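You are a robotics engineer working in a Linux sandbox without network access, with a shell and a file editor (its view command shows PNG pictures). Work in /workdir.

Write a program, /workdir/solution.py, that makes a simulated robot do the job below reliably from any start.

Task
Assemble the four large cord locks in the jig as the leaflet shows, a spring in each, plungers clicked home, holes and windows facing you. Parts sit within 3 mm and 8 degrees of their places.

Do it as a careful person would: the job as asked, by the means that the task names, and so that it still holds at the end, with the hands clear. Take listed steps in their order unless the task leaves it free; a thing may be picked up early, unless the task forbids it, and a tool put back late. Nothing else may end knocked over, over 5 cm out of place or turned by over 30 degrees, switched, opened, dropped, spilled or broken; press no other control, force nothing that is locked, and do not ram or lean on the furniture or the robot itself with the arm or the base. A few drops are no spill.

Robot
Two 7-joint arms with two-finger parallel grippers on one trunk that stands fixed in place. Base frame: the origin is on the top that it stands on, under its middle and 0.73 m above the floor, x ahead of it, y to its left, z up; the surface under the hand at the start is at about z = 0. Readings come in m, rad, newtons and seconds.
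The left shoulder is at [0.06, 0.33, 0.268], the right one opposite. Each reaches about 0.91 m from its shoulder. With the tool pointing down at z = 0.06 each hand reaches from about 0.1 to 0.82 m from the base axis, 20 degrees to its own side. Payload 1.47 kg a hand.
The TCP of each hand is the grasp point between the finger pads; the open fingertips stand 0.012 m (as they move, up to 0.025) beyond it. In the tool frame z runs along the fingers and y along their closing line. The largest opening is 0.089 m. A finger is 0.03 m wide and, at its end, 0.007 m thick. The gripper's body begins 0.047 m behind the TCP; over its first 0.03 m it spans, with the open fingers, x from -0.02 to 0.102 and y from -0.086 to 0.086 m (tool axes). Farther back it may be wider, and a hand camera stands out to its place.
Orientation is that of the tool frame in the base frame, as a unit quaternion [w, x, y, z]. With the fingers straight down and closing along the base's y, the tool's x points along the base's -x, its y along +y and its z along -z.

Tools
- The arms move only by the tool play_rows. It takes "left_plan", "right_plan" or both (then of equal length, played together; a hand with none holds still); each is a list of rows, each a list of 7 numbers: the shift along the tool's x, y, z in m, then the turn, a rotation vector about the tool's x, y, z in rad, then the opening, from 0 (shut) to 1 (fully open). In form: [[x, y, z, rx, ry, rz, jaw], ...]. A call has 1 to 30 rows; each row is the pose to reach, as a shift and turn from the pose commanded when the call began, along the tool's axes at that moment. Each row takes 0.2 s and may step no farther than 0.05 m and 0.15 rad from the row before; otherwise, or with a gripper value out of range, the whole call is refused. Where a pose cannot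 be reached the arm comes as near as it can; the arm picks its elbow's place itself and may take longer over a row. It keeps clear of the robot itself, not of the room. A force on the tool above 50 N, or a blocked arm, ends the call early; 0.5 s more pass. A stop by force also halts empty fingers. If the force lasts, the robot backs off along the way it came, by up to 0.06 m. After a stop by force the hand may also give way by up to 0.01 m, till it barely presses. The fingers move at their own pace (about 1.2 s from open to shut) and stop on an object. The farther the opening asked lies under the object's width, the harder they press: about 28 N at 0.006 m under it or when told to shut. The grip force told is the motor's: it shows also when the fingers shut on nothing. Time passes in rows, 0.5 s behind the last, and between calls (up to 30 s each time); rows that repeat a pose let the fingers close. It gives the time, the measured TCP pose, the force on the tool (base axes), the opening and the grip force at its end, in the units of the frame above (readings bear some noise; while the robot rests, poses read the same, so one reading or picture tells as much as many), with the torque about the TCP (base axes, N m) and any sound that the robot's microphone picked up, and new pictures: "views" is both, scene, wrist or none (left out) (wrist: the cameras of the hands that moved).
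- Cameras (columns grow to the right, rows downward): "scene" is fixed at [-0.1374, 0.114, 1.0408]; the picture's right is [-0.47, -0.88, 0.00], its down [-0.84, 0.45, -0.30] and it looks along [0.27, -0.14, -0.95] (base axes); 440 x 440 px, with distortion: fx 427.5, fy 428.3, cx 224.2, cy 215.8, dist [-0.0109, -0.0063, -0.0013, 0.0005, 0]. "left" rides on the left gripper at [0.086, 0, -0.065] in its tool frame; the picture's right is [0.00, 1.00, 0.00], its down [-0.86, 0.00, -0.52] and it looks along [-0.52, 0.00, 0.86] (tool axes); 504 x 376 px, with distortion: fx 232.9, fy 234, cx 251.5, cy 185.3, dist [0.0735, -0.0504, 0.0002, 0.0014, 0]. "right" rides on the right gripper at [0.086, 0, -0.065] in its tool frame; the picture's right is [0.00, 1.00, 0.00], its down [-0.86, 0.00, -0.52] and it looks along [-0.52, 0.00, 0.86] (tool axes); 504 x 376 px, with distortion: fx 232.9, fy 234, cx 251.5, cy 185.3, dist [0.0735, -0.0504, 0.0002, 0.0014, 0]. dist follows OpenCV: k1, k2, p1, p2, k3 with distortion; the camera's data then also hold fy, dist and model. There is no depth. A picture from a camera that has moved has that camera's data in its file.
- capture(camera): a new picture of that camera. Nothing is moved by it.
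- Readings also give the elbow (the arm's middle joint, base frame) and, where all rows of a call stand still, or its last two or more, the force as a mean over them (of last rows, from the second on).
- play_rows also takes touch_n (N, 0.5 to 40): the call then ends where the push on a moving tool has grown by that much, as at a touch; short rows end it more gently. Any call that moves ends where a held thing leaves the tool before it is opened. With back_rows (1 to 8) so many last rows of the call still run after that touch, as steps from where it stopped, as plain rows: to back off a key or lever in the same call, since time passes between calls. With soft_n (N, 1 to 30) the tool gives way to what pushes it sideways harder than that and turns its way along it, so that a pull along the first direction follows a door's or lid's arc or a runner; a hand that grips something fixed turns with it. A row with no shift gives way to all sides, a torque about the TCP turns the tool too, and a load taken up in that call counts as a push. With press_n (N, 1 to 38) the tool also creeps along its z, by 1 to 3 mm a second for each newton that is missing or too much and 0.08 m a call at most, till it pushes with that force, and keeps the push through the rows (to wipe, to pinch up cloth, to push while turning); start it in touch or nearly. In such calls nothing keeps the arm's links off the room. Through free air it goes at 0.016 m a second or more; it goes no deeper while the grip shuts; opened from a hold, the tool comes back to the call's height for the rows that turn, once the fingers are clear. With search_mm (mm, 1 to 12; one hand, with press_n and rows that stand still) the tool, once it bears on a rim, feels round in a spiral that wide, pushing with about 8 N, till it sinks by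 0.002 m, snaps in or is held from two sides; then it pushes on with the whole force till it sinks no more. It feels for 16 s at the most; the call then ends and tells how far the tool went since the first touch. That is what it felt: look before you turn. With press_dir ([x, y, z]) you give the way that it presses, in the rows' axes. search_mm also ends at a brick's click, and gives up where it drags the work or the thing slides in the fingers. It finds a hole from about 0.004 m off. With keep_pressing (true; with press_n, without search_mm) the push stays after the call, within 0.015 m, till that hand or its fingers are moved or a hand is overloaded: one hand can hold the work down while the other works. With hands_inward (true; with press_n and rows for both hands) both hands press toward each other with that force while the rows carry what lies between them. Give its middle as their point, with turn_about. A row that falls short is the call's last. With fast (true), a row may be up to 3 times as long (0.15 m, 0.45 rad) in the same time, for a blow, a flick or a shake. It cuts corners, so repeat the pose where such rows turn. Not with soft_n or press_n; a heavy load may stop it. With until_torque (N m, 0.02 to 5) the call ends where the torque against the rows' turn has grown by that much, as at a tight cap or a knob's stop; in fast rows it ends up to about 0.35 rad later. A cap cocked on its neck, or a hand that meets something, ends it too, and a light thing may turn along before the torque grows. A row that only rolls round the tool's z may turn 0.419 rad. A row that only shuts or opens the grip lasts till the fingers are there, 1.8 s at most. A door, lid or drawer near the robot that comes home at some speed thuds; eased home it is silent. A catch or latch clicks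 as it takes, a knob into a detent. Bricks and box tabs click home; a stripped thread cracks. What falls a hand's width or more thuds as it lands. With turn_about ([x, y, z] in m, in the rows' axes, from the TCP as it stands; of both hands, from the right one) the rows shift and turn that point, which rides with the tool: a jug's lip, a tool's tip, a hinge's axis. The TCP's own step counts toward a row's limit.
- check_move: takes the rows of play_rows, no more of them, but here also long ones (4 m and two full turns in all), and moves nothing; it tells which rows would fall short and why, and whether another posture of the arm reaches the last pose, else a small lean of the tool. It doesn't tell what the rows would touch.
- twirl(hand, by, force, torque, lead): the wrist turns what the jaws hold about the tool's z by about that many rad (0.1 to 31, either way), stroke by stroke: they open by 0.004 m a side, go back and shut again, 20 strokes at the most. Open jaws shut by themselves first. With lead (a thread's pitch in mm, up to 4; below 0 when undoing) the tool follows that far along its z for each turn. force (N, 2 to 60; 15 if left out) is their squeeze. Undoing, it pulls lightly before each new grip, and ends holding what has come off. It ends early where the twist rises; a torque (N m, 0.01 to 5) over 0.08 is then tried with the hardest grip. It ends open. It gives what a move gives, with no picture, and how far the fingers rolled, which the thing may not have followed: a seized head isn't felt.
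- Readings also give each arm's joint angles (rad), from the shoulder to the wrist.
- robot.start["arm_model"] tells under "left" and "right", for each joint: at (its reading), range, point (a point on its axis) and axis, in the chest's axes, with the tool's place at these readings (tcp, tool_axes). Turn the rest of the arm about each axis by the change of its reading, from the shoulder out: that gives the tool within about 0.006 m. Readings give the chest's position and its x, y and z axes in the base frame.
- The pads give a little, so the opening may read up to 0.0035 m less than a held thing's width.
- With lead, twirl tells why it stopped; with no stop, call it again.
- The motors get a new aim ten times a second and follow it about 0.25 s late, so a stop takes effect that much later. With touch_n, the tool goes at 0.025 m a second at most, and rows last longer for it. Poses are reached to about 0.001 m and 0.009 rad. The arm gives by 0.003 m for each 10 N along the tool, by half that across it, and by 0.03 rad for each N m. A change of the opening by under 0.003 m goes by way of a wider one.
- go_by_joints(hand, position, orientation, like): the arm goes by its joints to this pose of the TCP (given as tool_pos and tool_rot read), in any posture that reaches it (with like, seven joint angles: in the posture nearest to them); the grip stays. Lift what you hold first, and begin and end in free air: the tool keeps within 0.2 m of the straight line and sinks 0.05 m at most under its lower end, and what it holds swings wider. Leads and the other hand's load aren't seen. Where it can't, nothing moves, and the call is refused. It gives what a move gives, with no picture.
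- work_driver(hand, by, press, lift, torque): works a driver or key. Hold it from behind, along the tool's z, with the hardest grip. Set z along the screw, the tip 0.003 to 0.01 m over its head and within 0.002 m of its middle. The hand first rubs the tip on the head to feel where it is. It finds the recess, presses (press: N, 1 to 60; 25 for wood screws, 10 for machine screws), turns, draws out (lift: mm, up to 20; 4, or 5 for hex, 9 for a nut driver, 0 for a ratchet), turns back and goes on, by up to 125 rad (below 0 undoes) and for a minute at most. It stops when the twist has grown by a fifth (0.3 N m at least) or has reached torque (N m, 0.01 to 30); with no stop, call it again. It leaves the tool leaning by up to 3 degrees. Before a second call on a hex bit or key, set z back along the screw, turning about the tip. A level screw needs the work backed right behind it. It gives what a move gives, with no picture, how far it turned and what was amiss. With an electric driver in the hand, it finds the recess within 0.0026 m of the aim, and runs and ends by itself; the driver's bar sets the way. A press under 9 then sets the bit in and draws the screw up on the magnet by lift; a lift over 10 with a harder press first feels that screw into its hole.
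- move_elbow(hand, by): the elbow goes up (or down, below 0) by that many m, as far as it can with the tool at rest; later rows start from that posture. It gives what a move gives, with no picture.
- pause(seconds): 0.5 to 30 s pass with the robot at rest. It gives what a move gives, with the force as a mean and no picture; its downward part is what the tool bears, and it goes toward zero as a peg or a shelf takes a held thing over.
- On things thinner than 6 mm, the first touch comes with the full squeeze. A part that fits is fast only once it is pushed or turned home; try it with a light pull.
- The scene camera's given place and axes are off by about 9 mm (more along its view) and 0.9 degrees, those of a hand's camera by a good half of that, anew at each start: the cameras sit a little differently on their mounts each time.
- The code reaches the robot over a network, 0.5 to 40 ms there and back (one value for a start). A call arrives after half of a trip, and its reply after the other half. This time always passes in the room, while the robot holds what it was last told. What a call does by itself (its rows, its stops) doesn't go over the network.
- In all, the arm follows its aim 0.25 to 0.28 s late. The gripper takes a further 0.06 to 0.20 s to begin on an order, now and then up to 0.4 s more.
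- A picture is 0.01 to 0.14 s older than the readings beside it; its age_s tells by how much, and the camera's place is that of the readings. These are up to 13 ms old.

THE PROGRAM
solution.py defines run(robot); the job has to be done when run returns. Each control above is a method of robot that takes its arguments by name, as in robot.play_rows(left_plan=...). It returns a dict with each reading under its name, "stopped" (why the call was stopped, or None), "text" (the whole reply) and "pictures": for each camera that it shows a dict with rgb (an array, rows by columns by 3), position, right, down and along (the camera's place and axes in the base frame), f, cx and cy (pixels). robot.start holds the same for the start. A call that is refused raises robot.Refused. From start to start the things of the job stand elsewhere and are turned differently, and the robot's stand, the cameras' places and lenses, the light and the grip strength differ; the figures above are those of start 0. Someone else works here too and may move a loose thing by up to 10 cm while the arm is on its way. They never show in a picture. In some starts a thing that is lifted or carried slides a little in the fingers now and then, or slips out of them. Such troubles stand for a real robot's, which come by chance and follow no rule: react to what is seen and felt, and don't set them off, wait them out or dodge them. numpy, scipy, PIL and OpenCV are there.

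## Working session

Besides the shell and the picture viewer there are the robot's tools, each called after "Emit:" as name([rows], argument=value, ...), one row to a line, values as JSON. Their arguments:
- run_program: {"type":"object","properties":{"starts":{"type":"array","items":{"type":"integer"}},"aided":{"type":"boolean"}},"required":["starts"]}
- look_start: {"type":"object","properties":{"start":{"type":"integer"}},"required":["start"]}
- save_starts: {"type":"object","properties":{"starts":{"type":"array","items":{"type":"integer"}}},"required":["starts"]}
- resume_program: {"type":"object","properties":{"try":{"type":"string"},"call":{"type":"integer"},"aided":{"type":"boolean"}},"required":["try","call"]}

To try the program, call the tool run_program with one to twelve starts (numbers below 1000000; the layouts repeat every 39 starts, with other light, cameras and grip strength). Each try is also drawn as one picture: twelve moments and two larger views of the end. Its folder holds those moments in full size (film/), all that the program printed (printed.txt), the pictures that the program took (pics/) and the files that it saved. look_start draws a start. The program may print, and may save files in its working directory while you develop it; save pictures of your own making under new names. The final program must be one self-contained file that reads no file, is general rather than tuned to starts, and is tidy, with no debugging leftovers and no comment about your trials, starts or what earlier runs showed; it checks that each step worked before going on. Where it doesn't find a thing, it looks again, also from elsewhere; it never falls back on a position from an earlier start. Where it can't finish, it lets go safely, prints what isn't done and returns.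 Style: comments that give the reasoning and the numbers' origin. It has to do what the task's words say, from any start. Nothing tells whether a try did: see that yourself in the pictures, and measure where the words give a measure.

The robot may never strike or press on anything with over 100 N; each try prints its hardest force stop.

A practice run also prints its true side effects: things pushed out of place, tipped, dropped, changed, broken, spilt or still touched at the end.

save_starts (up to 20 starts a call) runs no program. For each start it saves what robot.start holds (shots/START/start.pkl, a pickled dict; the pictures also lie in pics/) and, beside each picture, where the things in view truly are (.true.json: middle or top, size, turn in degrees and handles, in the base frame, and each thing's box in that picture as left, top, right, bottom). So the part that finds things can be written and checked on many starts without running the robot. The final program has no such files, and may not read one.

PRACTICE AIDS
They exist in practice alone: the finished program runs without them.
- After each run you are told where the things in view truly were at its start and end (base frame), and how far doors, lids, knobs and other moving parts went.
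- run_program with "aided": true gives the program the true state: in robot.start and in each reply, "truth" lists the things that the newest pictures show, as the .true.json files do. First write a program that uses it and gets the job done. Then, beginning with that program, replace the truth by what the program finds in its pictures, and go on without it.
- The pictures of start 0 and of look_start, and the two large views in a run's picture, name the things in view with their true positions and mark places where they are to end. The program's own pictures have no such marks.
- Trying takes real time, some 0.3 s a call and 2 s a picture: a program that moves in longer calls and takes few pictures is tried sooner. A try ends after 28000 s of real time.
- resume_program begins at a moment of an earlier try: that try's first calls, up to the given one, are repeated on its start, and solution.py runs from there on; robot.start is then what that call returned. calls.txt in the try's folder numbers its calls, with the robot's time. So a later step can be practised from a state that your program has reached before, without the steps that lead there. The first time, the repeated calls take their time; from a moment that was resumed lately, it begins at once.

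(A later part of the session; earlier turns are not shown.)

```bash
cd /workdir && ls && wc -l src/* && cat build.py dev/opt.py dev/log.py dev/ed.py
```

```text
base.py
build.py
cal.pkl
cal0.npy
dev
ends.pkl
ev.py
ex.py
f1.py
feat.pkl
jigs.pkl
k1.py
k2.py
k3.py
k4.py
kinds.pkl
lay.py
lay2.py
ld.py
m1.py
meas.pkl
mont.py
off.py
old
p1.py
p2.py
p3.py
p4.py
p5.py
p6.py
p7.py
pics
post.pkl
runs
s1.py
s10.py
s11.py
s12.py
s13.py
s14.py
s15.py
s16.py
s17.py
s18.py
s19.py
s2.py
s20.py
s3.py
s4.py
s5.py
s6.py
s7.py
s8.py
s9.py
shots
sight.pkl
solution.py
src
start0
su.py
t1.py
t2.py
t3.py
t4.py
t5.py
tr.py
v
   92 src/a_geometry.py
   74 src/b_shapes.py
  109 src/c_camera.py
   49 src/d_outline.py
   96 src/d_part.py
   65 src/d_vision.py
   60 src/d_zcal.py
  114 src/e_bench.py
  218 src/e_see.py
   94 src/e_study.py
  184 src/f_arm.py
   85 src/g_move.py
  174 src/h_find.py
  160 src/i_handle.py
   88 src/j_job.py
 1662 total
import sys,glob
mode=sys.argv[1] if len(sys.argv)>1 else 'dev'
s=''.join(open(f).read() for f in sorted(glob.glob('src/*.py')))
if mode=='stub': s+=open('dev/stub.py').read()
for extra in sys.argv[2:]: s+=open(extra).read()
if mode!='final': s+=open('dev/log.py').read()
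compile(s,'solution.py','exec'); open('solution.py','w').write(s); print(mode,len(s.splitlines()),'lines')

def DROP(nest): return 0.0 if nest.number % 2 else 0.012


# ================= development shim: logging =================
import pickle, sys, time, traceback
np.set_printoptions(suppress=True, precision=4, linewidth=200)
_view_init = View.__init__
def _vi(self, picture, *a, **k):
    _view_init(self, picture, *a, **k); self.picture = picture
View.__init__ = _vi
import builtins
TRACE = open('trace.txt', 'w'); BRIEF = []
def print(*a, **k):
    builtins.print(*a, file=TRACE, flush=True); t = ' '.join(map(str, a))
    if not t[:1].isdigit() and not t.startswith('   '): builtins.print(t[:200])
LOG = []; POSES = []; LIMIT = globals().get('LIMIT', 1800); NOTE = {}
def _stack():
    f = sys._getframe(2); names = []; loc = {}
    while f is not None and f.f_code.co_name != 'run':
        n = f.f_code.co_name
        if n not in ('follow', 'call', '<genexpr>', '<listcomp>', 'assemble', 'travel', 'move'): names.append(n)
        for k in ('part', 'nest', 'arm'):
            if k in f.f_locals and k not in loc: loc[k] = f.f_locals[k]
        f = f.f_back
    return names[::-1], loc
def lock_truth(reply):
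    return [t for t in reply.get('truth', []) if 'lock ' in t['name'] and 'leaflet' not in t['name']]
def _pack(p): return p and dict(kind=p.kind.name, colour=p.colour, centre=p.centre.copy(), axis=p.axis.copy(), hole=None if p.hole is None else p.hole.copy(), belief=p.belief)
def _say(p): return f"{p} {(p.centre*1000).round(1)} b{p.belief:.1f}" + ('' if p.hole is None else f" y{wrap(bearing(p.hole)-np.pi/2,np.pi)/DEG:.1f}") + ('' if p.upright else f" axis{p.axis.round(2)}")
class Spy:
    def __init__(s, robot):
        s.r = robot; s.start = robot.start; s.Refused = robot.Refused; s.n = 0; s.t0 = time.time(); s.job = None
        for c, p in s.start['pictures'].items(): p['truth'] = s.start.get('truth', [])
    def __getattr__(s, name):
        def call(*a, **kw):
            if time.time() - s.t0 > LIMIT: raise SystemExit
            t = time.time(); rep = getattr(s.r, name)(*a, **kw); s.n += 1
            names, loc = _stack(); side = 'left' if 'left_plan' in kw else 'right'
            head = f"{s.n} [{t-s.t0:.0f}+{time.time()-t:.1f}] {'/'.join(names)}"
            if name == 'check_move':
                if 'every row is in reach' not in rep: print(head, side, 'REFUSED', [v[v.find('('):][:110] for k, v in rep.items() if 'short' in k])
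                return rep
            extra = {k: (v[:90] if isinstance(v, str) else v) for k, v in rep.items() if v and (k in ('stopped', 'heard') or 'short' in k)}
            if name == 'play_rows':
                R = Rotation.from_quat(np.roll(rep[side + '_tool_rot'], -1)).as_matrix(); p = pose_of(rep[side + '_tool_pos'], R)
                POSES.append((side, p, rep[side + '_joint angles'], rep[side + '_elbow']))
                print(head, f"t{rep['t']:.0f}", side[0], len(kw[side + '_plan']), (p[:3] * 1000).round(1), (wrap(p[3:]) / DEG).round(1), 'o', rep[side + '_opening'], 'g', rep[side + '_grip_force'], 'F', rep[side + '_wrist_force'], extra or '')
                if not rep['stopped'] and s.job and 'touch_n' not in kw and ('short' in rep['text'] or 'could not' in rep['text']): print('     TEXT', rep['text'][:300].replace('\n', ' '))
            else: print(head, name, extra or '', [rep.get(k + '_elbow') for k in ('left', 'right')], rep.get('text', '')[:100].replace('\n', ' '))
            for c, p in rep.get('pictures', {}).items():
                p['truth'] = rep.get('truth', [])
                arm = next((a for a in s.job.arms if a.side == c), None); b = s.job.bench
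                part = loc.get('part'); held = arm and arm.held; nest = loc.get('nest')
                LOG.append(dict(n=s.n, tag='/'.join(names), cam=c, pic=p, opening=rep.get(c + '_opening', 0), mount=arm and arm.mount, jig=b and (b.centre, b.yaw),
                                part=_pack(part), nest=nest and nest.number, held=_pack(held), note=dict(NOTE),
                                nests=b and [{k.name: _pack(q) for k, q in n.parts.items()} for n in b.nests]))
                if arm:
                    v = View(p); near = [t for t in lock_truth(rep) if level_distance(t['centre'], v.tool_place) < 0.02 or (part and level_distance(t['centre'], part.centre) < 0.02 and not held)
                                         or (nest and not part and level_distance(t['centre'], nest.centre) < 0.02)]
                    print('     #%d' % (len(LOG) - 1), '; '.join(f"{t['name'].split()[-1]} {t['centre']} y{wrap(t['yaw'],180):.0f} t{t['tilt']}" + (f" tool{(v.to_tool(np.array(t['centre']))*1000).round(1)}" if held else '') for t in near), f'held{(held.centre*1000).round(1)}' if held else '')
            return rep
        return call
def _after(cls, name, say):
    f = getattr(cls, name)
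    def call(self, *a, **k):
        r = f(self, *a, **k); print('      ', name, say(self, r, *a)); return r
    setattr(cls, name, call)
_after(Study, 'add', lambda s, r, *a: (f"seen {_say(s.looks[-1].seen)} -> {_say(s.part)} hs{s.hole_score:.2f} es{s.end_score:.2f}" if r else 'NOT SEEN'))
_after(Finder, 'update_map', lambda s, r, *a: ' '.join(f"{(p.colour or 's')[:2]}{p.kind.name[:2]}{p.belief:.0f}" for p in s.bench.parts))
_Job_init = Mover.__init__
def _ji(self, robot, *a):
    robot.job = self; _Job_init(self, robot, *a)
Mover.__init__ = _ji
_run = run
def run(robot):
    try: _run(Spy(robot))
    except SystemExit: print('WATCHDOG')
    except Exception: traceback.print_exc(file=sys.stdout); raise
    finally: pickle.dump(LOG, open('log.pkl', 'wb')); pickle.dump(POSES, open('poses.pkl', 'wb'))
def sub(f,a,b):
    f=f if '/' in f else 'src/'+f; s=open(f).read(); assert s.count(a)==1,(f,a,s.count(a)); open(f,'w').write(s.replace(a,b))
def between(f,a,b,new):
    f=f if '/' in f else 'src/'+f; s=open(f).read(); i=s.index(a); j=s.index(b,i) if b else len(s); open(f,'w').write(s[:i]+new+s[j:])
```

```bash
cd /workdir && cat src/a_geometry.py src/b_shapes.py src/c_camera.py src/d_outline.py src/d_part.py
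```

```text
import itertools
from dataclasses import dataclass, field, replace

import cv2
import numpy as np
from scipy import ndimage
from scipy.spatial.transform import Rotation

MM = 0.001
DEG = np.pi / 180
UP = np.array([0.0, 0.0, 1.0])


# ---------------------------------------------------------------- geometry

def turn(rotation_vector):
    return Rotation.from_rotvec(rotation_vector).as_matrix()


def turn_vector(matrix):
    return Rotation.from_matrix(matrix).as_rotvec()


def unit(v):
    return v / np.linalg.norm(v, axis=-1, keepdims=True)


def heading(angle):
    """Level unit vector(s) at this angle from the base's x."""
    return np.stack([np.cos(angle), np.sin(angle), np.zeros_like(angle, dtype=float)], -1)


def dot(a, b):
    return (a * b).sum(-1)


def angle_between(a, b):
    return np.arccos(np.clip(dot(unit(a), unit(b)), -1, 1))


def bearing(v):
    return np.arctan2(v[..., 1], v[..., 0])


def wrap(angle, period=2 * np.pi):
    return (angle + period / 2) % period - period / 2


def at_height(point, z):
    return np.asarray(point) * [1, 1, 0] + z * UP


def level_distance(a, b):
    return np.linalg.norm(np.asarray(a)[..., :2] - np.asarray(b)[..., :2], axis=-1)


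def grid(*axes):
    """All combinations of the axes' values, one to a row."""
    return np.stack(np.meshgrid(*axes, indexing="ij"), -1).reshape(-1, len(axes))


# A pose of the hand is [x, y, z, yaw, pitch]: the fingers point down and the camera looks along
# `yaw`; `pitch` swings the fingertips that way, so that the hand leans towards its camera.

def tool_axes(pose):
    yaw, pitch = pose[..., 3], pose[..., 4, None]
    ahead, cos, sin = heading(yaw), np.cos(pitch), np.sin(pitch)
    return np.stack([-cos * ahead - sin * UP, heading(yaw + np.pi / 2), sin * ahead - cos * UP], -1)


def pose_of(place, axes):
    yaw = bearing(axes[:, 1]) - np.pi / 2
    return np.r_[place, yaw, np.arctan2(axes[:, 2] @ heading(yaw), -axes[2, 2])]


def shifted(pose, shift):
    return pose + np.concatenate([shift, np.zeros(shift.shape[:-1] + (2,))], -1)


def poses_holding(point, local, yaw, pitch):
    """The poses with these yaws and pitches that have the tool-frame point `local` at `point`."""
    yaw, pitch = np.broadcast_arrays(yaw, pitch)
    poses = np.stack([0 * yaw, 0 * yaw, 0 * yaw, yaw, pitch], -1)
    return shifted(poses, point - (tool_axes(poses) @ local[..., None])[..., 0])


def crosses_boxes(origin, points, boxes):
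    """Does the line from `origin` to each point pass through one of the (low, high) boxes?"""
    way = (points - origin)[..., None, :] + 1e-12
    first, second = (boxes[:, 0] - origin[..., None, :]) / way, (boxes[:, 1] - origin[..., None, :]) / way
    enters, leaves = np.minimum(first, second).max(-1), np.maximum(first, second).min(-1)
    return ((enters < leaves) & (enters < 1) & (leaves > 0)).any(-1)


# ---------------------------------------------------------------- sizes

@dataclass(frozen=True)
class Kind:
    name: str
    radius: float
    height: float
    grip_height: float  # of the spot that is gripped, above the foot
    grip_depth: float   # how far that spot lies inside the fingertips
    squeeze_to: float   # the opening asked: 4 mm under the width presses with about 15 N


# Sizes were measured in pictures of the parts. Springs and plungers are held by their top ends,
# because the fingers cannot follow them into the shell.
SHELL = Kind("shell", 14 * MM, 22 * MM, 11 * MM, 4 * MM, 23 * MM)
SPRING = Kind("spring", 3.5 * MM, 14 * MM, 11 * MM, 3.5 * MM, 4 * MM)
PLUNGER = Kind("plunger", 7 * MM, 19 * MM, 16.5 * MM, 4 * MM, 10 * MM)
SHELL_FLAT = 8.7 * MM  # radius of the flats at a shell's foot and top

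# The jig's frame: x from its labelled front to its back, y to the left, z up from the bench.
JIG_SIZE = np.array([56, 216, 24]) * MM
TAB_SIZE = np.array([24, 22, 9]) * MM  # at each end, with the head of its bolt
NEST_PITCH = 50 * MM
NEST_RADIUS = 15 * MM
LOCK_COLOURS = ("black", "beige", "black", "beige")  # left to right, as leaflet and labels say
FOOT_IN_JIG = {SHELL: 15 * MM, SPRING: 17 * MM, PLUNGER: 27 * MM}  # heights in a finished lock
SHELL_TOP = FOOT_IN_JIG[SHELL] + SHELL.height

# The yellow spring block lies behind the jig and parallel to it.
BLOCK_SIZE = np.array([30, 136, 12]) * MM
BLOCK_BEHIND_JIG = 95 * MM

# The robot: each arm stands under its shoulder, the camera pole at the origin.
ARM_BASES = {"left": np.array([0.06, 0.33, 0.0]), "right": np.array([0.06, -0.33, 0.0])}
ARM_FOOT_RADIUS = 0.063
POLE_FOOT_RADIUS = 0.05
LINK_RADIUS = 0.055
MAX_OPENING = 0.0888
FINGER_BOXES = 6  # the first so many of hand_boxes()


def fingertip(opening):
    """How far the fingertips stand beyond the TCP: they swing on 55 mm links, 12 to 25 mm out."""
    return 0.012 + 0.055 * (np.sqrt(1 - (opening / 0.11 - 0.1625) ** 2) - 0.7643)


def hand_boxes(opening):
    """The hand as (low, high) boxes in the tool frame, from the robot's description and pictures."""
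    face, tip, linkage = opening / 2, fingertip(opening), 0.055 + 0.35 * opening
    finger = np.array([[[-0.016, face, tip - 0.014], [0.016, face + 0.0075, tip]],
                       [[-0.016, face, tip - 0.040], [0.016, face + 0.014, tip - 0.013]],
                       [[-0.017, face, -0.050], [0.017, face + 0.025, tip - 0.038]]])
    other_finger = np.sort(finger * [1, -1, 1], axis=1)
    body = np.array([[[-0.012, -linkage, -0.090], [0.012, linkage, -0.047]],
                     [[-0.035, -0.055, -0.155], [0.035, 0.055, -0.055]],
                     [[-0.045, -0.045, -0.300], [0.045, 0.045, -0.155]],   # wrist
                     [[-0.056, -0.020, -0.125], [0.075, 0.020, -0.078]],   # plug and camera bracket
                     [[0.075, -0.016, -0.097], [0.110, 0.016, -0.061]]])   # camera
    return np.concatenate([finger, other_finger, body])


def hand_corners(poses, opening):
    boxes = hand_boxes(opening)
    corners = np.concatenate([grid(*box.T) for box in boxes])
    return poses[..., None, :3] + corners @ np.swapaxes(tool_axes(poses), -1, -2)


def raised(poses, opening, height):
    """These poses drawn back along the tool (or up, if it lies flat) until nothing of the hand is below `height`."""
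    lacking = np.maximum(height - hand_corners(poses, opening)[..., 2].min(-1), 0)
    along = np.where(np.abs(poses[..., 4:]) < 45 * DEG, tool_axes(poses)[..., 2], -UP)
    return shifted(poses, along * (lacking / along[..., 2])[..., None])


# ---------------------------------------------------------------- pictures

# The hand camera's nominal mount in the tool frame (robot description).
MOUNT_PLACE = np.array([0.086, 0.0, -0.065])
MOUNT_AXES = turn([0, -np.arctan2(0.5167, 0.8562), 0]) @ turn([0, 0, np.pi / 2])


def edge_field(image, blur, floor):
    """Edges as vectors. The angle is twice the normal's, so that dark-to-light and light-to-dark are
    alike; the length peaks near 1 on any edge whose slope a pixel is well above `floor`."""
    smooth = cv2.GaussianBlur(image, (0, 0), blur).reshape(*image.shape[:2], -1)
    down, right = np.gradient(smooth, axis=(0, 1))
    field = np.stack([(right ** 2 - down ** 2).mean(-1), (2 * right * down).mean(-1)], -1)
    slope = np.sqrt(np.hypot(field[..., 0], field[..., 1])) + 1e-9
    crest = cv2.dilate(slope, np.ones((2 * int(blur + 1) + 1,) * 2))
    return field / (slope * np.hypot(crest, floor))[..., None]


class View:
    """A picture together with its camera's pose.

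    `mount` is the camera's mounting error: a shift and a rotation vector in its own axes.
    """

    def __init__(self, picture, mount=None, opening=0.0):
        self.rgb = np.asarray(picture["rgb"], np.float32)
        self.logs = np.log(self.rgb + 10)  # contrast in shade counts like contrast in light; 10 tames the grain
        self.height, self.width = self.rgb.shape[:2]
        self.focal = np.array([picture["f"], picture.get("fy", picture["f"])])
        self.centre = np.array([picture["cx"], picture["cy"]])
        self.distortion = np.array(picture.get("dist", np.zeros(5)), float)
        self.told_place = np.array(picture["position"], float)
        self.told_axes = Rotation.from_matrix(
            np.column_stack([picture["right"], picture["down"], picture["along"]])).as_matrix()
        # For a hand camera: the tool's pose at the picture, and the fingers' opening.
        self.tool_axes = self.told_axes @ MOUNT_AXES.T
        self.tool_place = self.told_place - self.tool_axes @ MOUNT_PLACE
        self.opening = opening
        self.fields = {}
        self.set_mount(np.zeros(6) if mount is None else mount)

    def set_mount(self, mount):
        self.place = self.told_place + self.told_axes @ mount[:3]
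        self.axes = self.told_axes @ turn(mount[3:6])

    def from_tool(self, points):
        return self.tool_place + points @ self.tool_axes.T

    def to_tool(self, points):
        return (points - self.tool_place) @ self.tool_axes

    def project(self, points):
        """Pixels of points in the base frame; what is far out of view lands far outside."""
        local = (points - self.place) @ self.axes
        xy = local[..., :2] / np.maximum(local[..., 2:], 1e-4)
        x, y = xy[..., 0], xy[..., 1]
        r2 = np.minimum(x * x + y * y, 2.0)  # the lens polynomial folds back beyond the corners
        k1, k2, p1, p2, k3 = self.distortion
        gain = 1 + r2 * (k1 + r2 * (k2 + r2 * k3))
        bent = np.stack([x * gain + 2 * p1 * x * y + p2 * (r2 + 2 * x * x),
                         y * gain + 2 * p2 * x * y + p1 * (r2 + 2 * y * y)], -1)
        return np.clip(bent * self.focal + self.centre, -1e4, 1e4)

    def rays(self, pixels):
        """Directions in which these pixels look, to within a few pixels: the lens is taken as ideal."""
        flat = (pixels - self.centre) / self.focal
        return np.concatenate([flat, np.ones_like(flat[..., :1])], -1) @ self.axes.T

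    def in_frame(self, pixels, margin=1):
        return ((pixels >= margin) & (pixels <= [self.width - 1 - margin, self.height - 1 - margin])).all(-1)

    def read(self, pixels, image=None):
        """Interpolated values of the picture (or of an image made from it) at these pixels."""
        image = self.rgb if image is None else image
        flat = pixels.reshape(-1, 2).astype(np.float32)
        padded = np.resize(flat, (-(-len(flat) // 1024), 1024, 2))  # remap limits a side's length
        values = cv2.remap(image, padded, None, cv2.INTER_LINEAR, borderMode=cv2.BORDER_REPLICATE)
        return values.reshape(-1, *image.shape[2:])[:len(flat)].reshape(pixels.shape[:-1] + image.shape[2:])

    def colours(self, points):
        return self.read(self.project(points))

    def trace(self, outline):
        """Pixels and unit normals of an outline, given as pairs of close points (..., 2, 3)."""
        pixels = self.project(outline)
        along = pixels[..., 1, :] - pixels[..., 0, :] + 1e-9
        return pixels.mean(-2), unit(along[..., ::-1] * [1, -1])

    def support(self, pixels, normals, blur):
        """How well the picture's edges agree with these: 1 on such an edge, -1 across one, else 0."""
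        if blur not in self.fields:  # at double size, or interpolation would favour whole pixels
            large = cv2.resize(self.logs, None, fx=2, fy=2, interpolation=cv2.INTER_CUBIC)
            self.fields[blur] = edge_field(large, 2 * blur, 0.008 / blur)
        field, (x, y) = self.read(2 * pixels + 0.5, self.fields[blur]), np.moveaxis(normals, -1, 0)
        return (field[..., 0] * (x * x - y * y) + field[..., 1] * 2 * x * y) * self.in_frame(pixels, 2)


def would_see(poses, opening, point):
    """From which of these poses is the point well inside the hand camera's picture, past the fingers?"""
    local = ((point - poses[:, :3])[:, None] @ tool_axes(poses))[:, 0]
    ray = (local - MOUNT_PLACE) @ MOUNT_AXES
    framed = (np.abs(ray[:, :2]) < ray[:, 2:] * [0.9, 0.65]).all(1)  # the edges are at 1.08 and 0.8
    return framed & ~crosses_boxes(MOUNT_PLACE, local, hand_boxes(opening)[:FINGER_BOXES])


def camera_places(poses):
    return poses[:, :3] + tool_axes(poses) @ MOUNT_PLACE


# ---------------------------------------------------------------- fitting outlines

def strokes(points):
    """An outline is a list of short strokes, each a pair of points."""
    return np.stack([points[..., :-1, :], points[..., 1:, :]], -2)


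def line(start, end, count):
    return strokes(np.linspace(start, end, count + 1, axis=-2))


def polygon(corners, count):
    return np.concatenate([line(a, b, count) for a, b in zip(corners, np.roll(corners, -1, axis=0))])


def arc(centre, first, second, count, extent=2 * np.pi):
    """From the first radius vector round by way of the second; the strokes' middles lie on the circle."""
    cos, sin = heading(np.linspace(0, extent, count + 1)).T[:2, :, None] / np.cos(extent / count / 2)
    return strokes(centre[..., None, :] + cos * first[..., None, :] + sin * second[..., None, :])


def fit_outlines(trace, start, spread, reaches):
    """Adjust parameters till outlines lie on the pictures' edges (robust Gauss-Newton).

    trace(parameters) gives a list of (view, pixels, normals); `spread` is how far each parameter
    may be expected to be from `start`; each round seeks the edges within one of the `reaches` (px).
    """
    x, spread = np.array(start, float), np.array(spread, float)
    for reach in reaches:
        traces, steps = trace(x), np.arange(-reach, reach + 0.1, 0.25)
        profiles = np.concatenate([view.support(pixels[:, None] + steps[:, None] * normals[:, None], normals[:, None], 0.7)
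                                   for view, pixels, normals in traces])
        best = np.argmax(profiles * np.exp(-0.5 * (steps / reach) ** 2), axis=1)
        crest = np.maximum(profiles - 0.6 * profiles[np.arange(len(best)), best, None], 0)
        crest *= np.abs(steps - steps[best, None]) < 1.3
        gaps = crest @ steps / (crest.sum(1) + 1e-9)
        strength = np.maximum(profiles[np.arange(len(best)), best], 0) ** 2
        pixels, normals = (np.concatenate([one[i] for one in traces]) for i in (1, 2))
        slopes = np.column_stack([((np.concatenate([one[1] for one in trace(x + 0.01 * change)]) - pixels) * normals).sum(1) / 0.01
                                  for change in np.diag(spread)])
        step = np.zeros(len(x))
        for _ in range(4):
            weights = strength / (1 + ((gaps - slopes @ step) / (0.35 * reach)) ** 2)
            step = np.linalg.solve(slopes.T * weights @ slopes + np.eye(len(x)),
                                   slopes.T * weights @ gaps - (x - start) / spread)
        x = x + step * spread
    return x


# ---------------------------------------------------------------- the parts' shapes

CERTAIN = 50.0  # the belief in a part that has been seen from close by, or handled


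@dataclass(eq=False)
class Part:
    kind: Kind
    colour: str | None
    centre: np.ndarray
    axis: np.ndarray = field(default_factory=UP.copy)  # from its foot to its top
    hole: np.ndarray | None = None                      # along the cord hole or window, either way
    belief: float = 0.0                                 # log-odds that it is really there

    @classmethod
    def resting(cls, kind, axis=UP):
        """A part of this kind at the height at which it rests on the bench with its axis this way."""
        along, across = abs(axis[2]), np.hypot(*axis[:2])
        height = along * kind.height / 2 + across * (SHELL_FLAT if kind is SHELL else kind.radius)
        if kind is SHELL and along < kind.height / 2 / kind.radius:
            height = kind.radius
        return cls(kind, None, height * UP, axis)

    def __str__(self):
        return f"{self.colour or 'steel'} {self.kind.name}"

    @property
    def tilt(self):
        return angle_between(self.axis, UP)

    @property
    def upright(self):
        return self.tilt < 15 * DEG

    @property
    def lying(self):
        return abs(self.axis[2]) < 0.5

    def overlaps(self, other):
        return level_distance(self.centre, other.centre) < max(self.kind.radius, other.kind.radius, 7 * MM) + 3 * MM

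    def agrees_with(self, other):
        return (self.kind is other.kind and level_distance(self.centre, other.centre) < 4 * MM
                and angle_between(self.axis, other.axis * (np.sign(self.axis @ other.axis) if self.kind is SPRING else 1)) < 35 * DEG)

    def moved(self, place, axes):
        """This part, given in a frame with that origin and those axes, in the outer frame."""
        return replace(self, centre=place + axes @ self.centre, axis=axes @ self.axis,
                       hole=None if self.hole is None else axes @ self.hole)

    def spot(self, height):
        """The point of its axis that lies this far above its foot."""
        return self.centre + (height - self.kind.height / 2) * self.axis

    def balls(self):
        radius, height = self.kind.radius, self.kind.height
        heights = [height / 2] if self.kind is SHELL else np.linspace(radius / 2, height - radius / 2, 4)
        return np.array([[*self.spot(h), radius] for h in heights])

    def silhouette(self, camera, grown=0.0):
        """Its outline as seen from `camera`. The centre may be an array of many."""
        sight = unit(camera - self.centre)
        side = unit(np.cross(self.axis, sight) + 1e-9)
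        radius, half = self.kind.radius - 0.15 * MM + grown, self.kind.height / 2
        if self.kind is SHELL:  # a ball with two flats
            sine = radius / np.linalg.norm(camera - self.centre, axis=-1, keepdims=True)
            rim = arc(sine * sight, side, np.cross(sight, side), 32)
            rise = unit(rim) @ self.axis[:, None]
            kept = np.clip(rise, -half / radius, half / radius)
            ball = kept * self.axis + np.sqrt(1 - kept ** 2) * unit(unit(rim) - rise * self.axis)
            return self.centre[..., None, None, :] + radius * ball
        foot, top = self.spot(-grown), self.spot(2 * half + grown - (self.kind is PLUNGER) * MM)  # its cap is domed
        side, near = radius * side, radius * np.cross(side, self.axis) * np.sign(sight @ self.axis[:, None] + 1e-9)
        return np.concatenate([arc(top, side, -near, 8, np.pi), arc(foot, side, near, 8, np.pi),
                               line(foot + side, top + side, 6), line(foot - side, top - side, 6)], -3)

    def mouth(self):
        """The inner edge of the chamfer round a shell's bore."""
        side = 7.2 * MM * unit(np.cross(self.axis, [1, 2, 3]))
        return arc(self.spot(20.7 * MM), side, np.cross(self.axis, side), 20)

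    def hole_edges(self, holes):
        """The edge of the cord hole or window at the end of each of these directions, and its outward normals."""
        sideways, up, _ = heading(np.linspace(0, 2 * np.pi, 25)).T
        if self.kind is SHELL:  # round, 3.2 mm above the ball's centre
            sideways, up = 4.2 * sideways, 3.2 + 4.2 * up
            out = np.sqrt(13.9 ** 2 - sideways ** 2 - up ** 2)
        else:  # square above and rounded below, in a flat
            sideways, up = np.clip(5 * sideways, -4, 4), np.clip(5 * up - 2, -6.8, 1.8)
            out = np.minimum(5.8, np.sqrt(6.8 ** 2 - sideways ** 2))
        frames = np.stack([holes, np.cross(self.axis, holes), np.broadcast_to(self.axis, holes.shape)], -2)
        edges = strokes(np.c_[out, sideways, up] @ frames) * MM
        normals = edges.mean(-2) if self.kind is SHELL else edges.mean(-2) - (edges.mean(-2) @ self.axis)[..., None] * self.axis
        return self.centre + edges, unit(normals)
```

```bash
cd /workdir && cat src/d_vision.py src/d_zcal.py src/e_bench.py
```

```text
# ---------------------------------------------------------------- finding the jig

def ring_response(field, radius):
    """At each pixel, how much of a circle of this radius (in pixels) the edges draw round it."""
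    rows, columns = np.mgrid[-int(radius) - 2:int(radius) + 3, -int(radius) - 2:int(radius) + 3]
    weight = np.maximum(1 - np.abs(np.hypot(rows, columns) - radius), 0)
    kernel = weight / weight.sum() * np.exp(2j * np.arctan2(rows, columns))
    return cv2.filter2D(field[..., 0], -1, kernel.real) + cv2.filter2D(field[..., 1], -1, kernel.imag)


def plan_view(view, image, xs, ys, z):
    """The image as it would look from straight above if all were at height z; x runs down the rows."""
    return view.read(view.project(grid(xs, ys, [z])), image).reshape(len(xs), len(ys), *image.shape[2:])


def peaks(score, apart, floor):
    """Indices of the local maxima above `floor`, the highest first."""
    found = np.argwhere((score == ndimage.maximum_filter(score, apart)) & (score > floor))
    return found[np.argsort(-score[tuple(found.T)])]


def nest_places(centres, yaws):
    across = (1.5 - np.arange(len(LOCK_COLOURS)))[:, None] * NEST_PITCH
    return centres[..., None, :] + across * heading(np.asarray(yaws) + np.pi / 2)[..., None, :]


def fit_nests(view, centre, yaw, reach):
    """Where, within `reach` of this guess, the picture draws four nests best: (score, centre, yaw)."""
    step = 1.5 * MM
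    span = np.arange(-0.14, 0.14, step)
    plan = plan_view(view, view.logs, centre[0] + span, centre[1] + span, JIG_SIZE[2])
    rings = ring_response(edge_field(plan, 1.0, 0.02), (NEST_RADIUS - 0.7 * MM) / step)
    shifts = np.arange(-reach, reach, step)
    options = grid(shifts, shifts, [0.0], yaw + np.arange(-6, 6.1, 1) * DEG)
    cells = (nest_places(options[:, :3], options[:, 3])[..., :2] - span[0]) / step
    scores = np.sort(view.read(cells[..., ::-1], rings), axis=1)[:, :3].mean(1)  # the weakest three decide
    best = np.argmax(scores)
    return scores[best], centre + options[best, :3], options[best, 3]


def find_jig(view):
    """The jig's centre and yaw, or None. The yellow block is easy to spot; the nests tell its front."""
    step = 4 * MM
    xs, ys = np.arange(-0.2, 0.9, step), np.arange(-0.9, 0.9, step)
    yellow = plan_view(view, view.logs[..., 1] - view.logs[..., 2], xs, ys, BLOCK_SIZE[2])
    window = grid(*[np.arange(-26, 27) * step] * 2, [0.0])

    def mean_over(yaw, ahead, left, half_length):
        inside = (np.abs(window @ turn(yaw * UP) - [ahead, left, 0])[:, :2] < [0.01, half_length]).all(1)
        return cv2.filter2D(yellow, -1, (inside / inside.sum()).reshape(53, 53))

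    yaws = np.arange(0, 180, 5) * DEG
    contrast = np.array([
        np.minimum(*[mean_over(yaw, 0, side * 0.033, 0.033) for side in (-1, 1)])
        - np.max([mean_over(yaw, side * 0.033, 0, 0.066) for side in (-1, 1)]
                 + [mean_over(yaw, 0, side * 0.092, 0.008) for side in (-1, 1)], axis=0) for yaw in yaws])
    contrast *= view.in_frame(view.project(grid(xs, ys, [0.0]))).reshape(yellow.shape)
    fits = []
    for row, column in peaks(contrast.max(0), 15, 0.1)[:6]:
        for yaw in yaws[contrast[:, row, column].argmax()] + np.array([0, np.pi]):
            fits.append(fit_nests(view, np.array([xs[row], ys[column], 0]) - BLOCK_BEHIND_JIG * heading(yaw), yaw, 0.025))
    score, centre, yaw = max(fits, key=lambda fit: fit[0], default=(0, None, None))
    return (centre, wrap(yaw)) if score > 0.3 else None


# ---------------------------------------------------------------- calibrating a hand camera

# Edges of a finger that stand out against the bench, measured in calibrated pictures: from, to (in mm:
# x as the tool's, y out from the pad's face, z from the fingertip), strokes, widest opening at which it shows.
FINGER_EDGES = [((15.9, 2.7, -2.7), (15.9, 6.4, -2.7), 4, 1), ((15.9, 7.2, -4.2), (15.9, 7.2, -12.7), 8, 1),
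                ((8.4, 13.9, -15.4), (8.4, 13.9, -27), 10, 0.05), ((8.4, 9.7, -13.9), (8.4, 13.2, -13.9), 3, 0.03),
                ((-14.5, -0.4, -35), (-14.5, -0.4, -5), 14, 1), ((-11, -0.4, -1.85), (11, -0.4, -1.85), 10, 1)]


def finger_outline(opening):
    one = np.concatenate([line(a, b, count) for a, b, count, widest in FINGER_EDGES if opening < widest]) * MM
    one += [0, opening / 2, fingertip(opening)]
    return np.concatenate([one, one * [1, -1, 1]])


def jig_outline():
    """The top edges of the jig, its nests and the block, in the jig's frame."""
    corners = np.array([[0.5, 0.5, 1], [-0.5, 0.5, 1], [-0.5, -0.5, 1], [0.5, -0.5, 1]])
    nests = [arc(at_height(place, JIG_SIZE[2]), *NEST_RADIUS * np.eye(3)[:2], 24) for place in nest_places(np.zeros(3), 0.0)]
    return np.concatenate([polygon(corners * JIG_SIZE, 24), *nests,
                           polygon(corners * BLOCK_SIZE, 16) + [BLOCK_BEHIND_JIG, 0, 0]])


MOUNT_SPREAD = np.array([4 * MM, 4 * MM, 6 * MM, 0.4 * DEG, 0.4 * DEG, 0.4 * DEG])  # from the description


def finger_traces(views, mount):
    for view in views:
        view.set_mount(mount)
    return [(view, *view.trace(view.from_tool(finger_outline(view.opening)))) for view in views]


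def calibrate(views):
    """The camera's mounting error, from where the fingers show. It is exact near the fingers."""
    shifts = grid(np.arange(-12, 12.1, 1), np.arange(-12, 12.1, 1), np.arange(-20, 20.1, 2)) * MM
    scores = 0
    for view in views:
        view.set_mount(np.zeros(6))
        outline = view.from_tool(finger_outline(view.opening))[::2]
        scores += view.support(*view.trace(outline - (shifts @ view.axes.T)[:, None, None]), 1.4).mean(1)
    mount = fit_outlines(lambda x: finger_traces(views, x), np.r_[shifts[np.argmax(scores)], 0, 0, 0],
                         MOUNT_SPREAD * [1, 1, 1, 0.01, 0.01, 0.01], (3, 2, 1.5))
    finger_traces(views, mount)
    return mount


def fit_jig(views, mount, centre, yaw):
    """The camera's mounting error and the jig's centre and yaw, together, from views all round it."""
    _, centre, yaw = max((fit_nests(view, centre, yaw, 0.035) for view in views), key=lambda fit: fit[0])
    outline = jig_outline()

    def trace(x):
        placed = outline @ turn(x[8] * UP).T + [x[6], x[7], 0]
        return finger_traces(views, x[:6]) + [(view, *view.trace(placed)) for view in views]

    x = fit_outlines(trace, np.r_[mount, centre[:2], yaw], np.r_[MOUNT_SPREAD, 0.01, 0.01, 3 * DEG], (6, 5, 4, 3, 2, 2, 1.5))
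    trace(x)
    return x[:6], np.r_[x[6:8], 0], x[8]


# ---------------------------------------------------------------- the map of the bench

@dataclass(eq=False)
class Nest:
    number: int
    colour: str
    centre: np.ndarray
    parts: dict = field(default_factory=dict)  # what has been put in, by kind


class Bench:
    """Where the jig, the parts and the obstacles are. Obstacles are kept as balls (x, y, z, r)."""

    # The leaflet stands 0.16 m or more behind the jig, leaning back by 1 in 2. Cartons and spools
    # begin 0.26 m behind the jig, and all of it is lower than 0.29 m. Then comes the wall.
    LEAFLET_FOOT, LEAFLET_HALF_WIDTH, LEAFLET_SLOPE = 0.16, 0.215, 0.5
    STOCK_FRONT, STOCK_HEIGHT, WALL = 0.26, 0.29, 0.39

    def __init__(self, centre, yaw):
        self.parts = []
        self.bumps = np.zeros((0, 4))  # things that the fingers met and no picture explained
        self.leaflet_foot = self.LEAFLET_FOOT
        self.nests = [Nest(i + 1, colour, centre) for i, colour in enumerate(LOCK_COLOURS)]
        self.place_jig(centre, yaw)

    def place_jig(self, centre, yaw):
        self.centre, self.yaw, self.axes = centre, yaw, turn(yaw * UP)
        for i, nest in enumerate(self.nests):
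            nest.centre = self.from_jig([0, (1.5 - i) * NEST_PITCH, 0])

    def from_jig(self, points):
        return self.centre + np.asarray(points) @ self.axes.T

    def to_jig(self, points):
        return (points - self.centre) @ self.axes

    def add(self, part):
        """Enter a part in place of whatever was thought to be there."""
        self.forget(part)
        self.parts.append(part)
        ahead, left, _ = self.to_jig(part.centre)
        if abs(left) < self.LEAFLET_HALF_WIDTH and part.belief >= CERTAIN:  # a part that is in sight is not under the leaflet
            self.leaflet_foot = max(self.leaflet_foot, min(ahead + 0.025, 0.2))

    def forget(self, part):
        self.parts = [other for other in self.parts if not other.overlaps(part)]

    def fixed_balls(self):
        def slab(size, ahead=0.0, left=0.0):
            x, y = (np.linspace(-s / 2, s / 2, int(s / 0.004) + 2) for s in size[:2])
            return grid(x + ahead, y + left, [size[2]], [0.0])

        tab_middle = (JIG_SIZE[1] + TAB_SIZE[1]) / 2
        leaflet = grid([0.0], np.linspace(-1, 1, 22) * (self.LEAFLET_HALF_WIDTH - 0.01),
                       np.arange(0.04, 0.275, 0.02), [0.01])
        leaflet[:, 0] = self.leaflet_foot + 0.011 + self.LEAFLET_SLOPE * leaflet[:, 2]
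        balls = np.concatenate([slab(JIG_SIZE), slab(TAB_SIZE, left=tab_middle), slab(TAB_SIZE, left=-tab_middle),
                                slab(BLOCK_SIZE, ahead=BLOCK_BEHIND_JIG), leaflet])
        balls[:, :3] = self.from_jig(balls[:, :3])
        heights = np.arange(0.0, 0.3, 0.02)
        columns = [grid(base[:1], base[1:2], heights, [0.052]) for base in ARM_BASES.values()]
        flanges = [np.c_[base + 0.056 * heading(np.arange(40) * 9 * DEG) + 0.004 * UP, np.full(40, 0.008)]
                   for base in ARM_BASES.values()]
        pole = [grid([0.0], [0.0], heights, [0.025]), [[0, 0, 0, POLE_FOOT_RADIUS]],
                grid([0.03, 0.045, 0.06], [-0.014, 0, 0.014], [0.1], [0.016])]  # with its plate
        return np.concatenate([balls, *columns, *flanges, *pole])

    def distance_from_back(self, points):
        """From the stock and the wall."""
        ahead, _, height = np.moveaxis(self.to_jig(points), -1, 0)
        return np.minimum(np.maximum(self.STOCK_FRONT - ahead, height - self.STOCK_HEIGHT), self.WALL - ahead)

    def clearance(self, poses, opening, ignoring=None):
        """The hand's distance from the nearest obstacle at each pose, counted up to 20 mm."""
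        parts = self.parts + [part for nest in self.nests for part in nest.parts.values()]
        balls = np.concatenate([self.fixed_balls(), self.bumps]
                               + [part.balls() for part in parts
                                  if part.belief > 0 and not (ignoring and part.overlaps(ignoring))])
        corners, axes, limit = hand_corners(poses, opening), tool_axes(poses), 0.02
        gap = np.minimum(self.distance_from_back(corners).min(1), np.where(corners[..., 2].min(1) > 0, limit, -limit))
        for (low, high), box in zip(hand_boxes(opening), np.split(corners, corners.shape[1] // 8, axis=1)):
            reach = limit + balls[:, 3:]
            near = balls[((balls[:, :3] > box.min((0, 1)) - reach) & (balls[:, :3] < box.max((0, 1)) + reach)).all(1)]
            if len(near):
                inside = (near[:, :3] - poses[:, None, :3]) @ axes
                outside = np.linalg.norm(inside - np.clip(inside, low, high), axis=-1)
                gap = np.minimum(gap, (outside - near[:, 3]).min(1))
        return gap

    def hides(self, camera, points):
        """Is the jig, a lock in it, the block or the robot in the line of sight?"""
        box = np.array([[-0.5, -0.5, 0], [0.5, 0.5, 1]])
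        lock = np.array([2 * SHELL.radius, 2 * SHELL.radius, FOOT_IN_JIG[PLUNGER] + PLUNGER.height])
        jig = np.array([box * JIG_SIZE, box * BLOCK_SIZE + [BLOCK_BEHIND_JIG, 0, 0],
                        *(box * lock + self.to_jig(nest.centre) for nest in self.nests if nest.parts)])
        robot = [[base - [0.05, 0.05, 0], base + [0.05, 0.05, 0.3]] for base in ARM_BASES.values()]
        robot += [[[-0.04, -0.04, 0], [0.04, 0.04, 0.1]], [[-0.1, -0.03, 0.09], [0.075, 0.03, 0.11]]]
        return (crosses_boxes(self.to_jig(camera), self.to_jig(points), jig)
                | crosses_boxes(camera, points, np.array(robot)))

    def is_open_bench(self, points, margin=0.0):
        """Could a loose part be here, this far from the jig, the block, the leaflet and the robot?"""
        ahead, left, _ = np.moveaxis(np.abs(self.to_jig(points)), -1, 0)
        behind = self.to_jig(points)[..., 0]
        taken = (ahead < JIG_SIZE[0] / 2 + margin) & (left < JIG_SIZE[1] / 2 + margin)
        taken |= (ahead < TAB_SIZE[0] / 2 + margin) & (left < JIG_SIZE[1] / 2 + TAB_SIZE[1] + margin)
        taken |= (np.abs(behind - BLOCK_BEHIND_JIG) < BLOCK_SIZE[0] / 2 + margin) & (left < BLOCK_SIZE[1] / 2 + margin)
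        taken |= behind > np.where(left < self.LEAFLET_HALF_WIDTH, 0.19, self.STOCK_FRONT) - margin
        taken |= level_distance(points, np.zeros(3)) < POLE_FOOT_RADIUS + margin
        for base in ARM_BASES.values():
            taken |= level_distance(points, base) < ARM_FOOT_RADIUS + margin
        return ~taken
```

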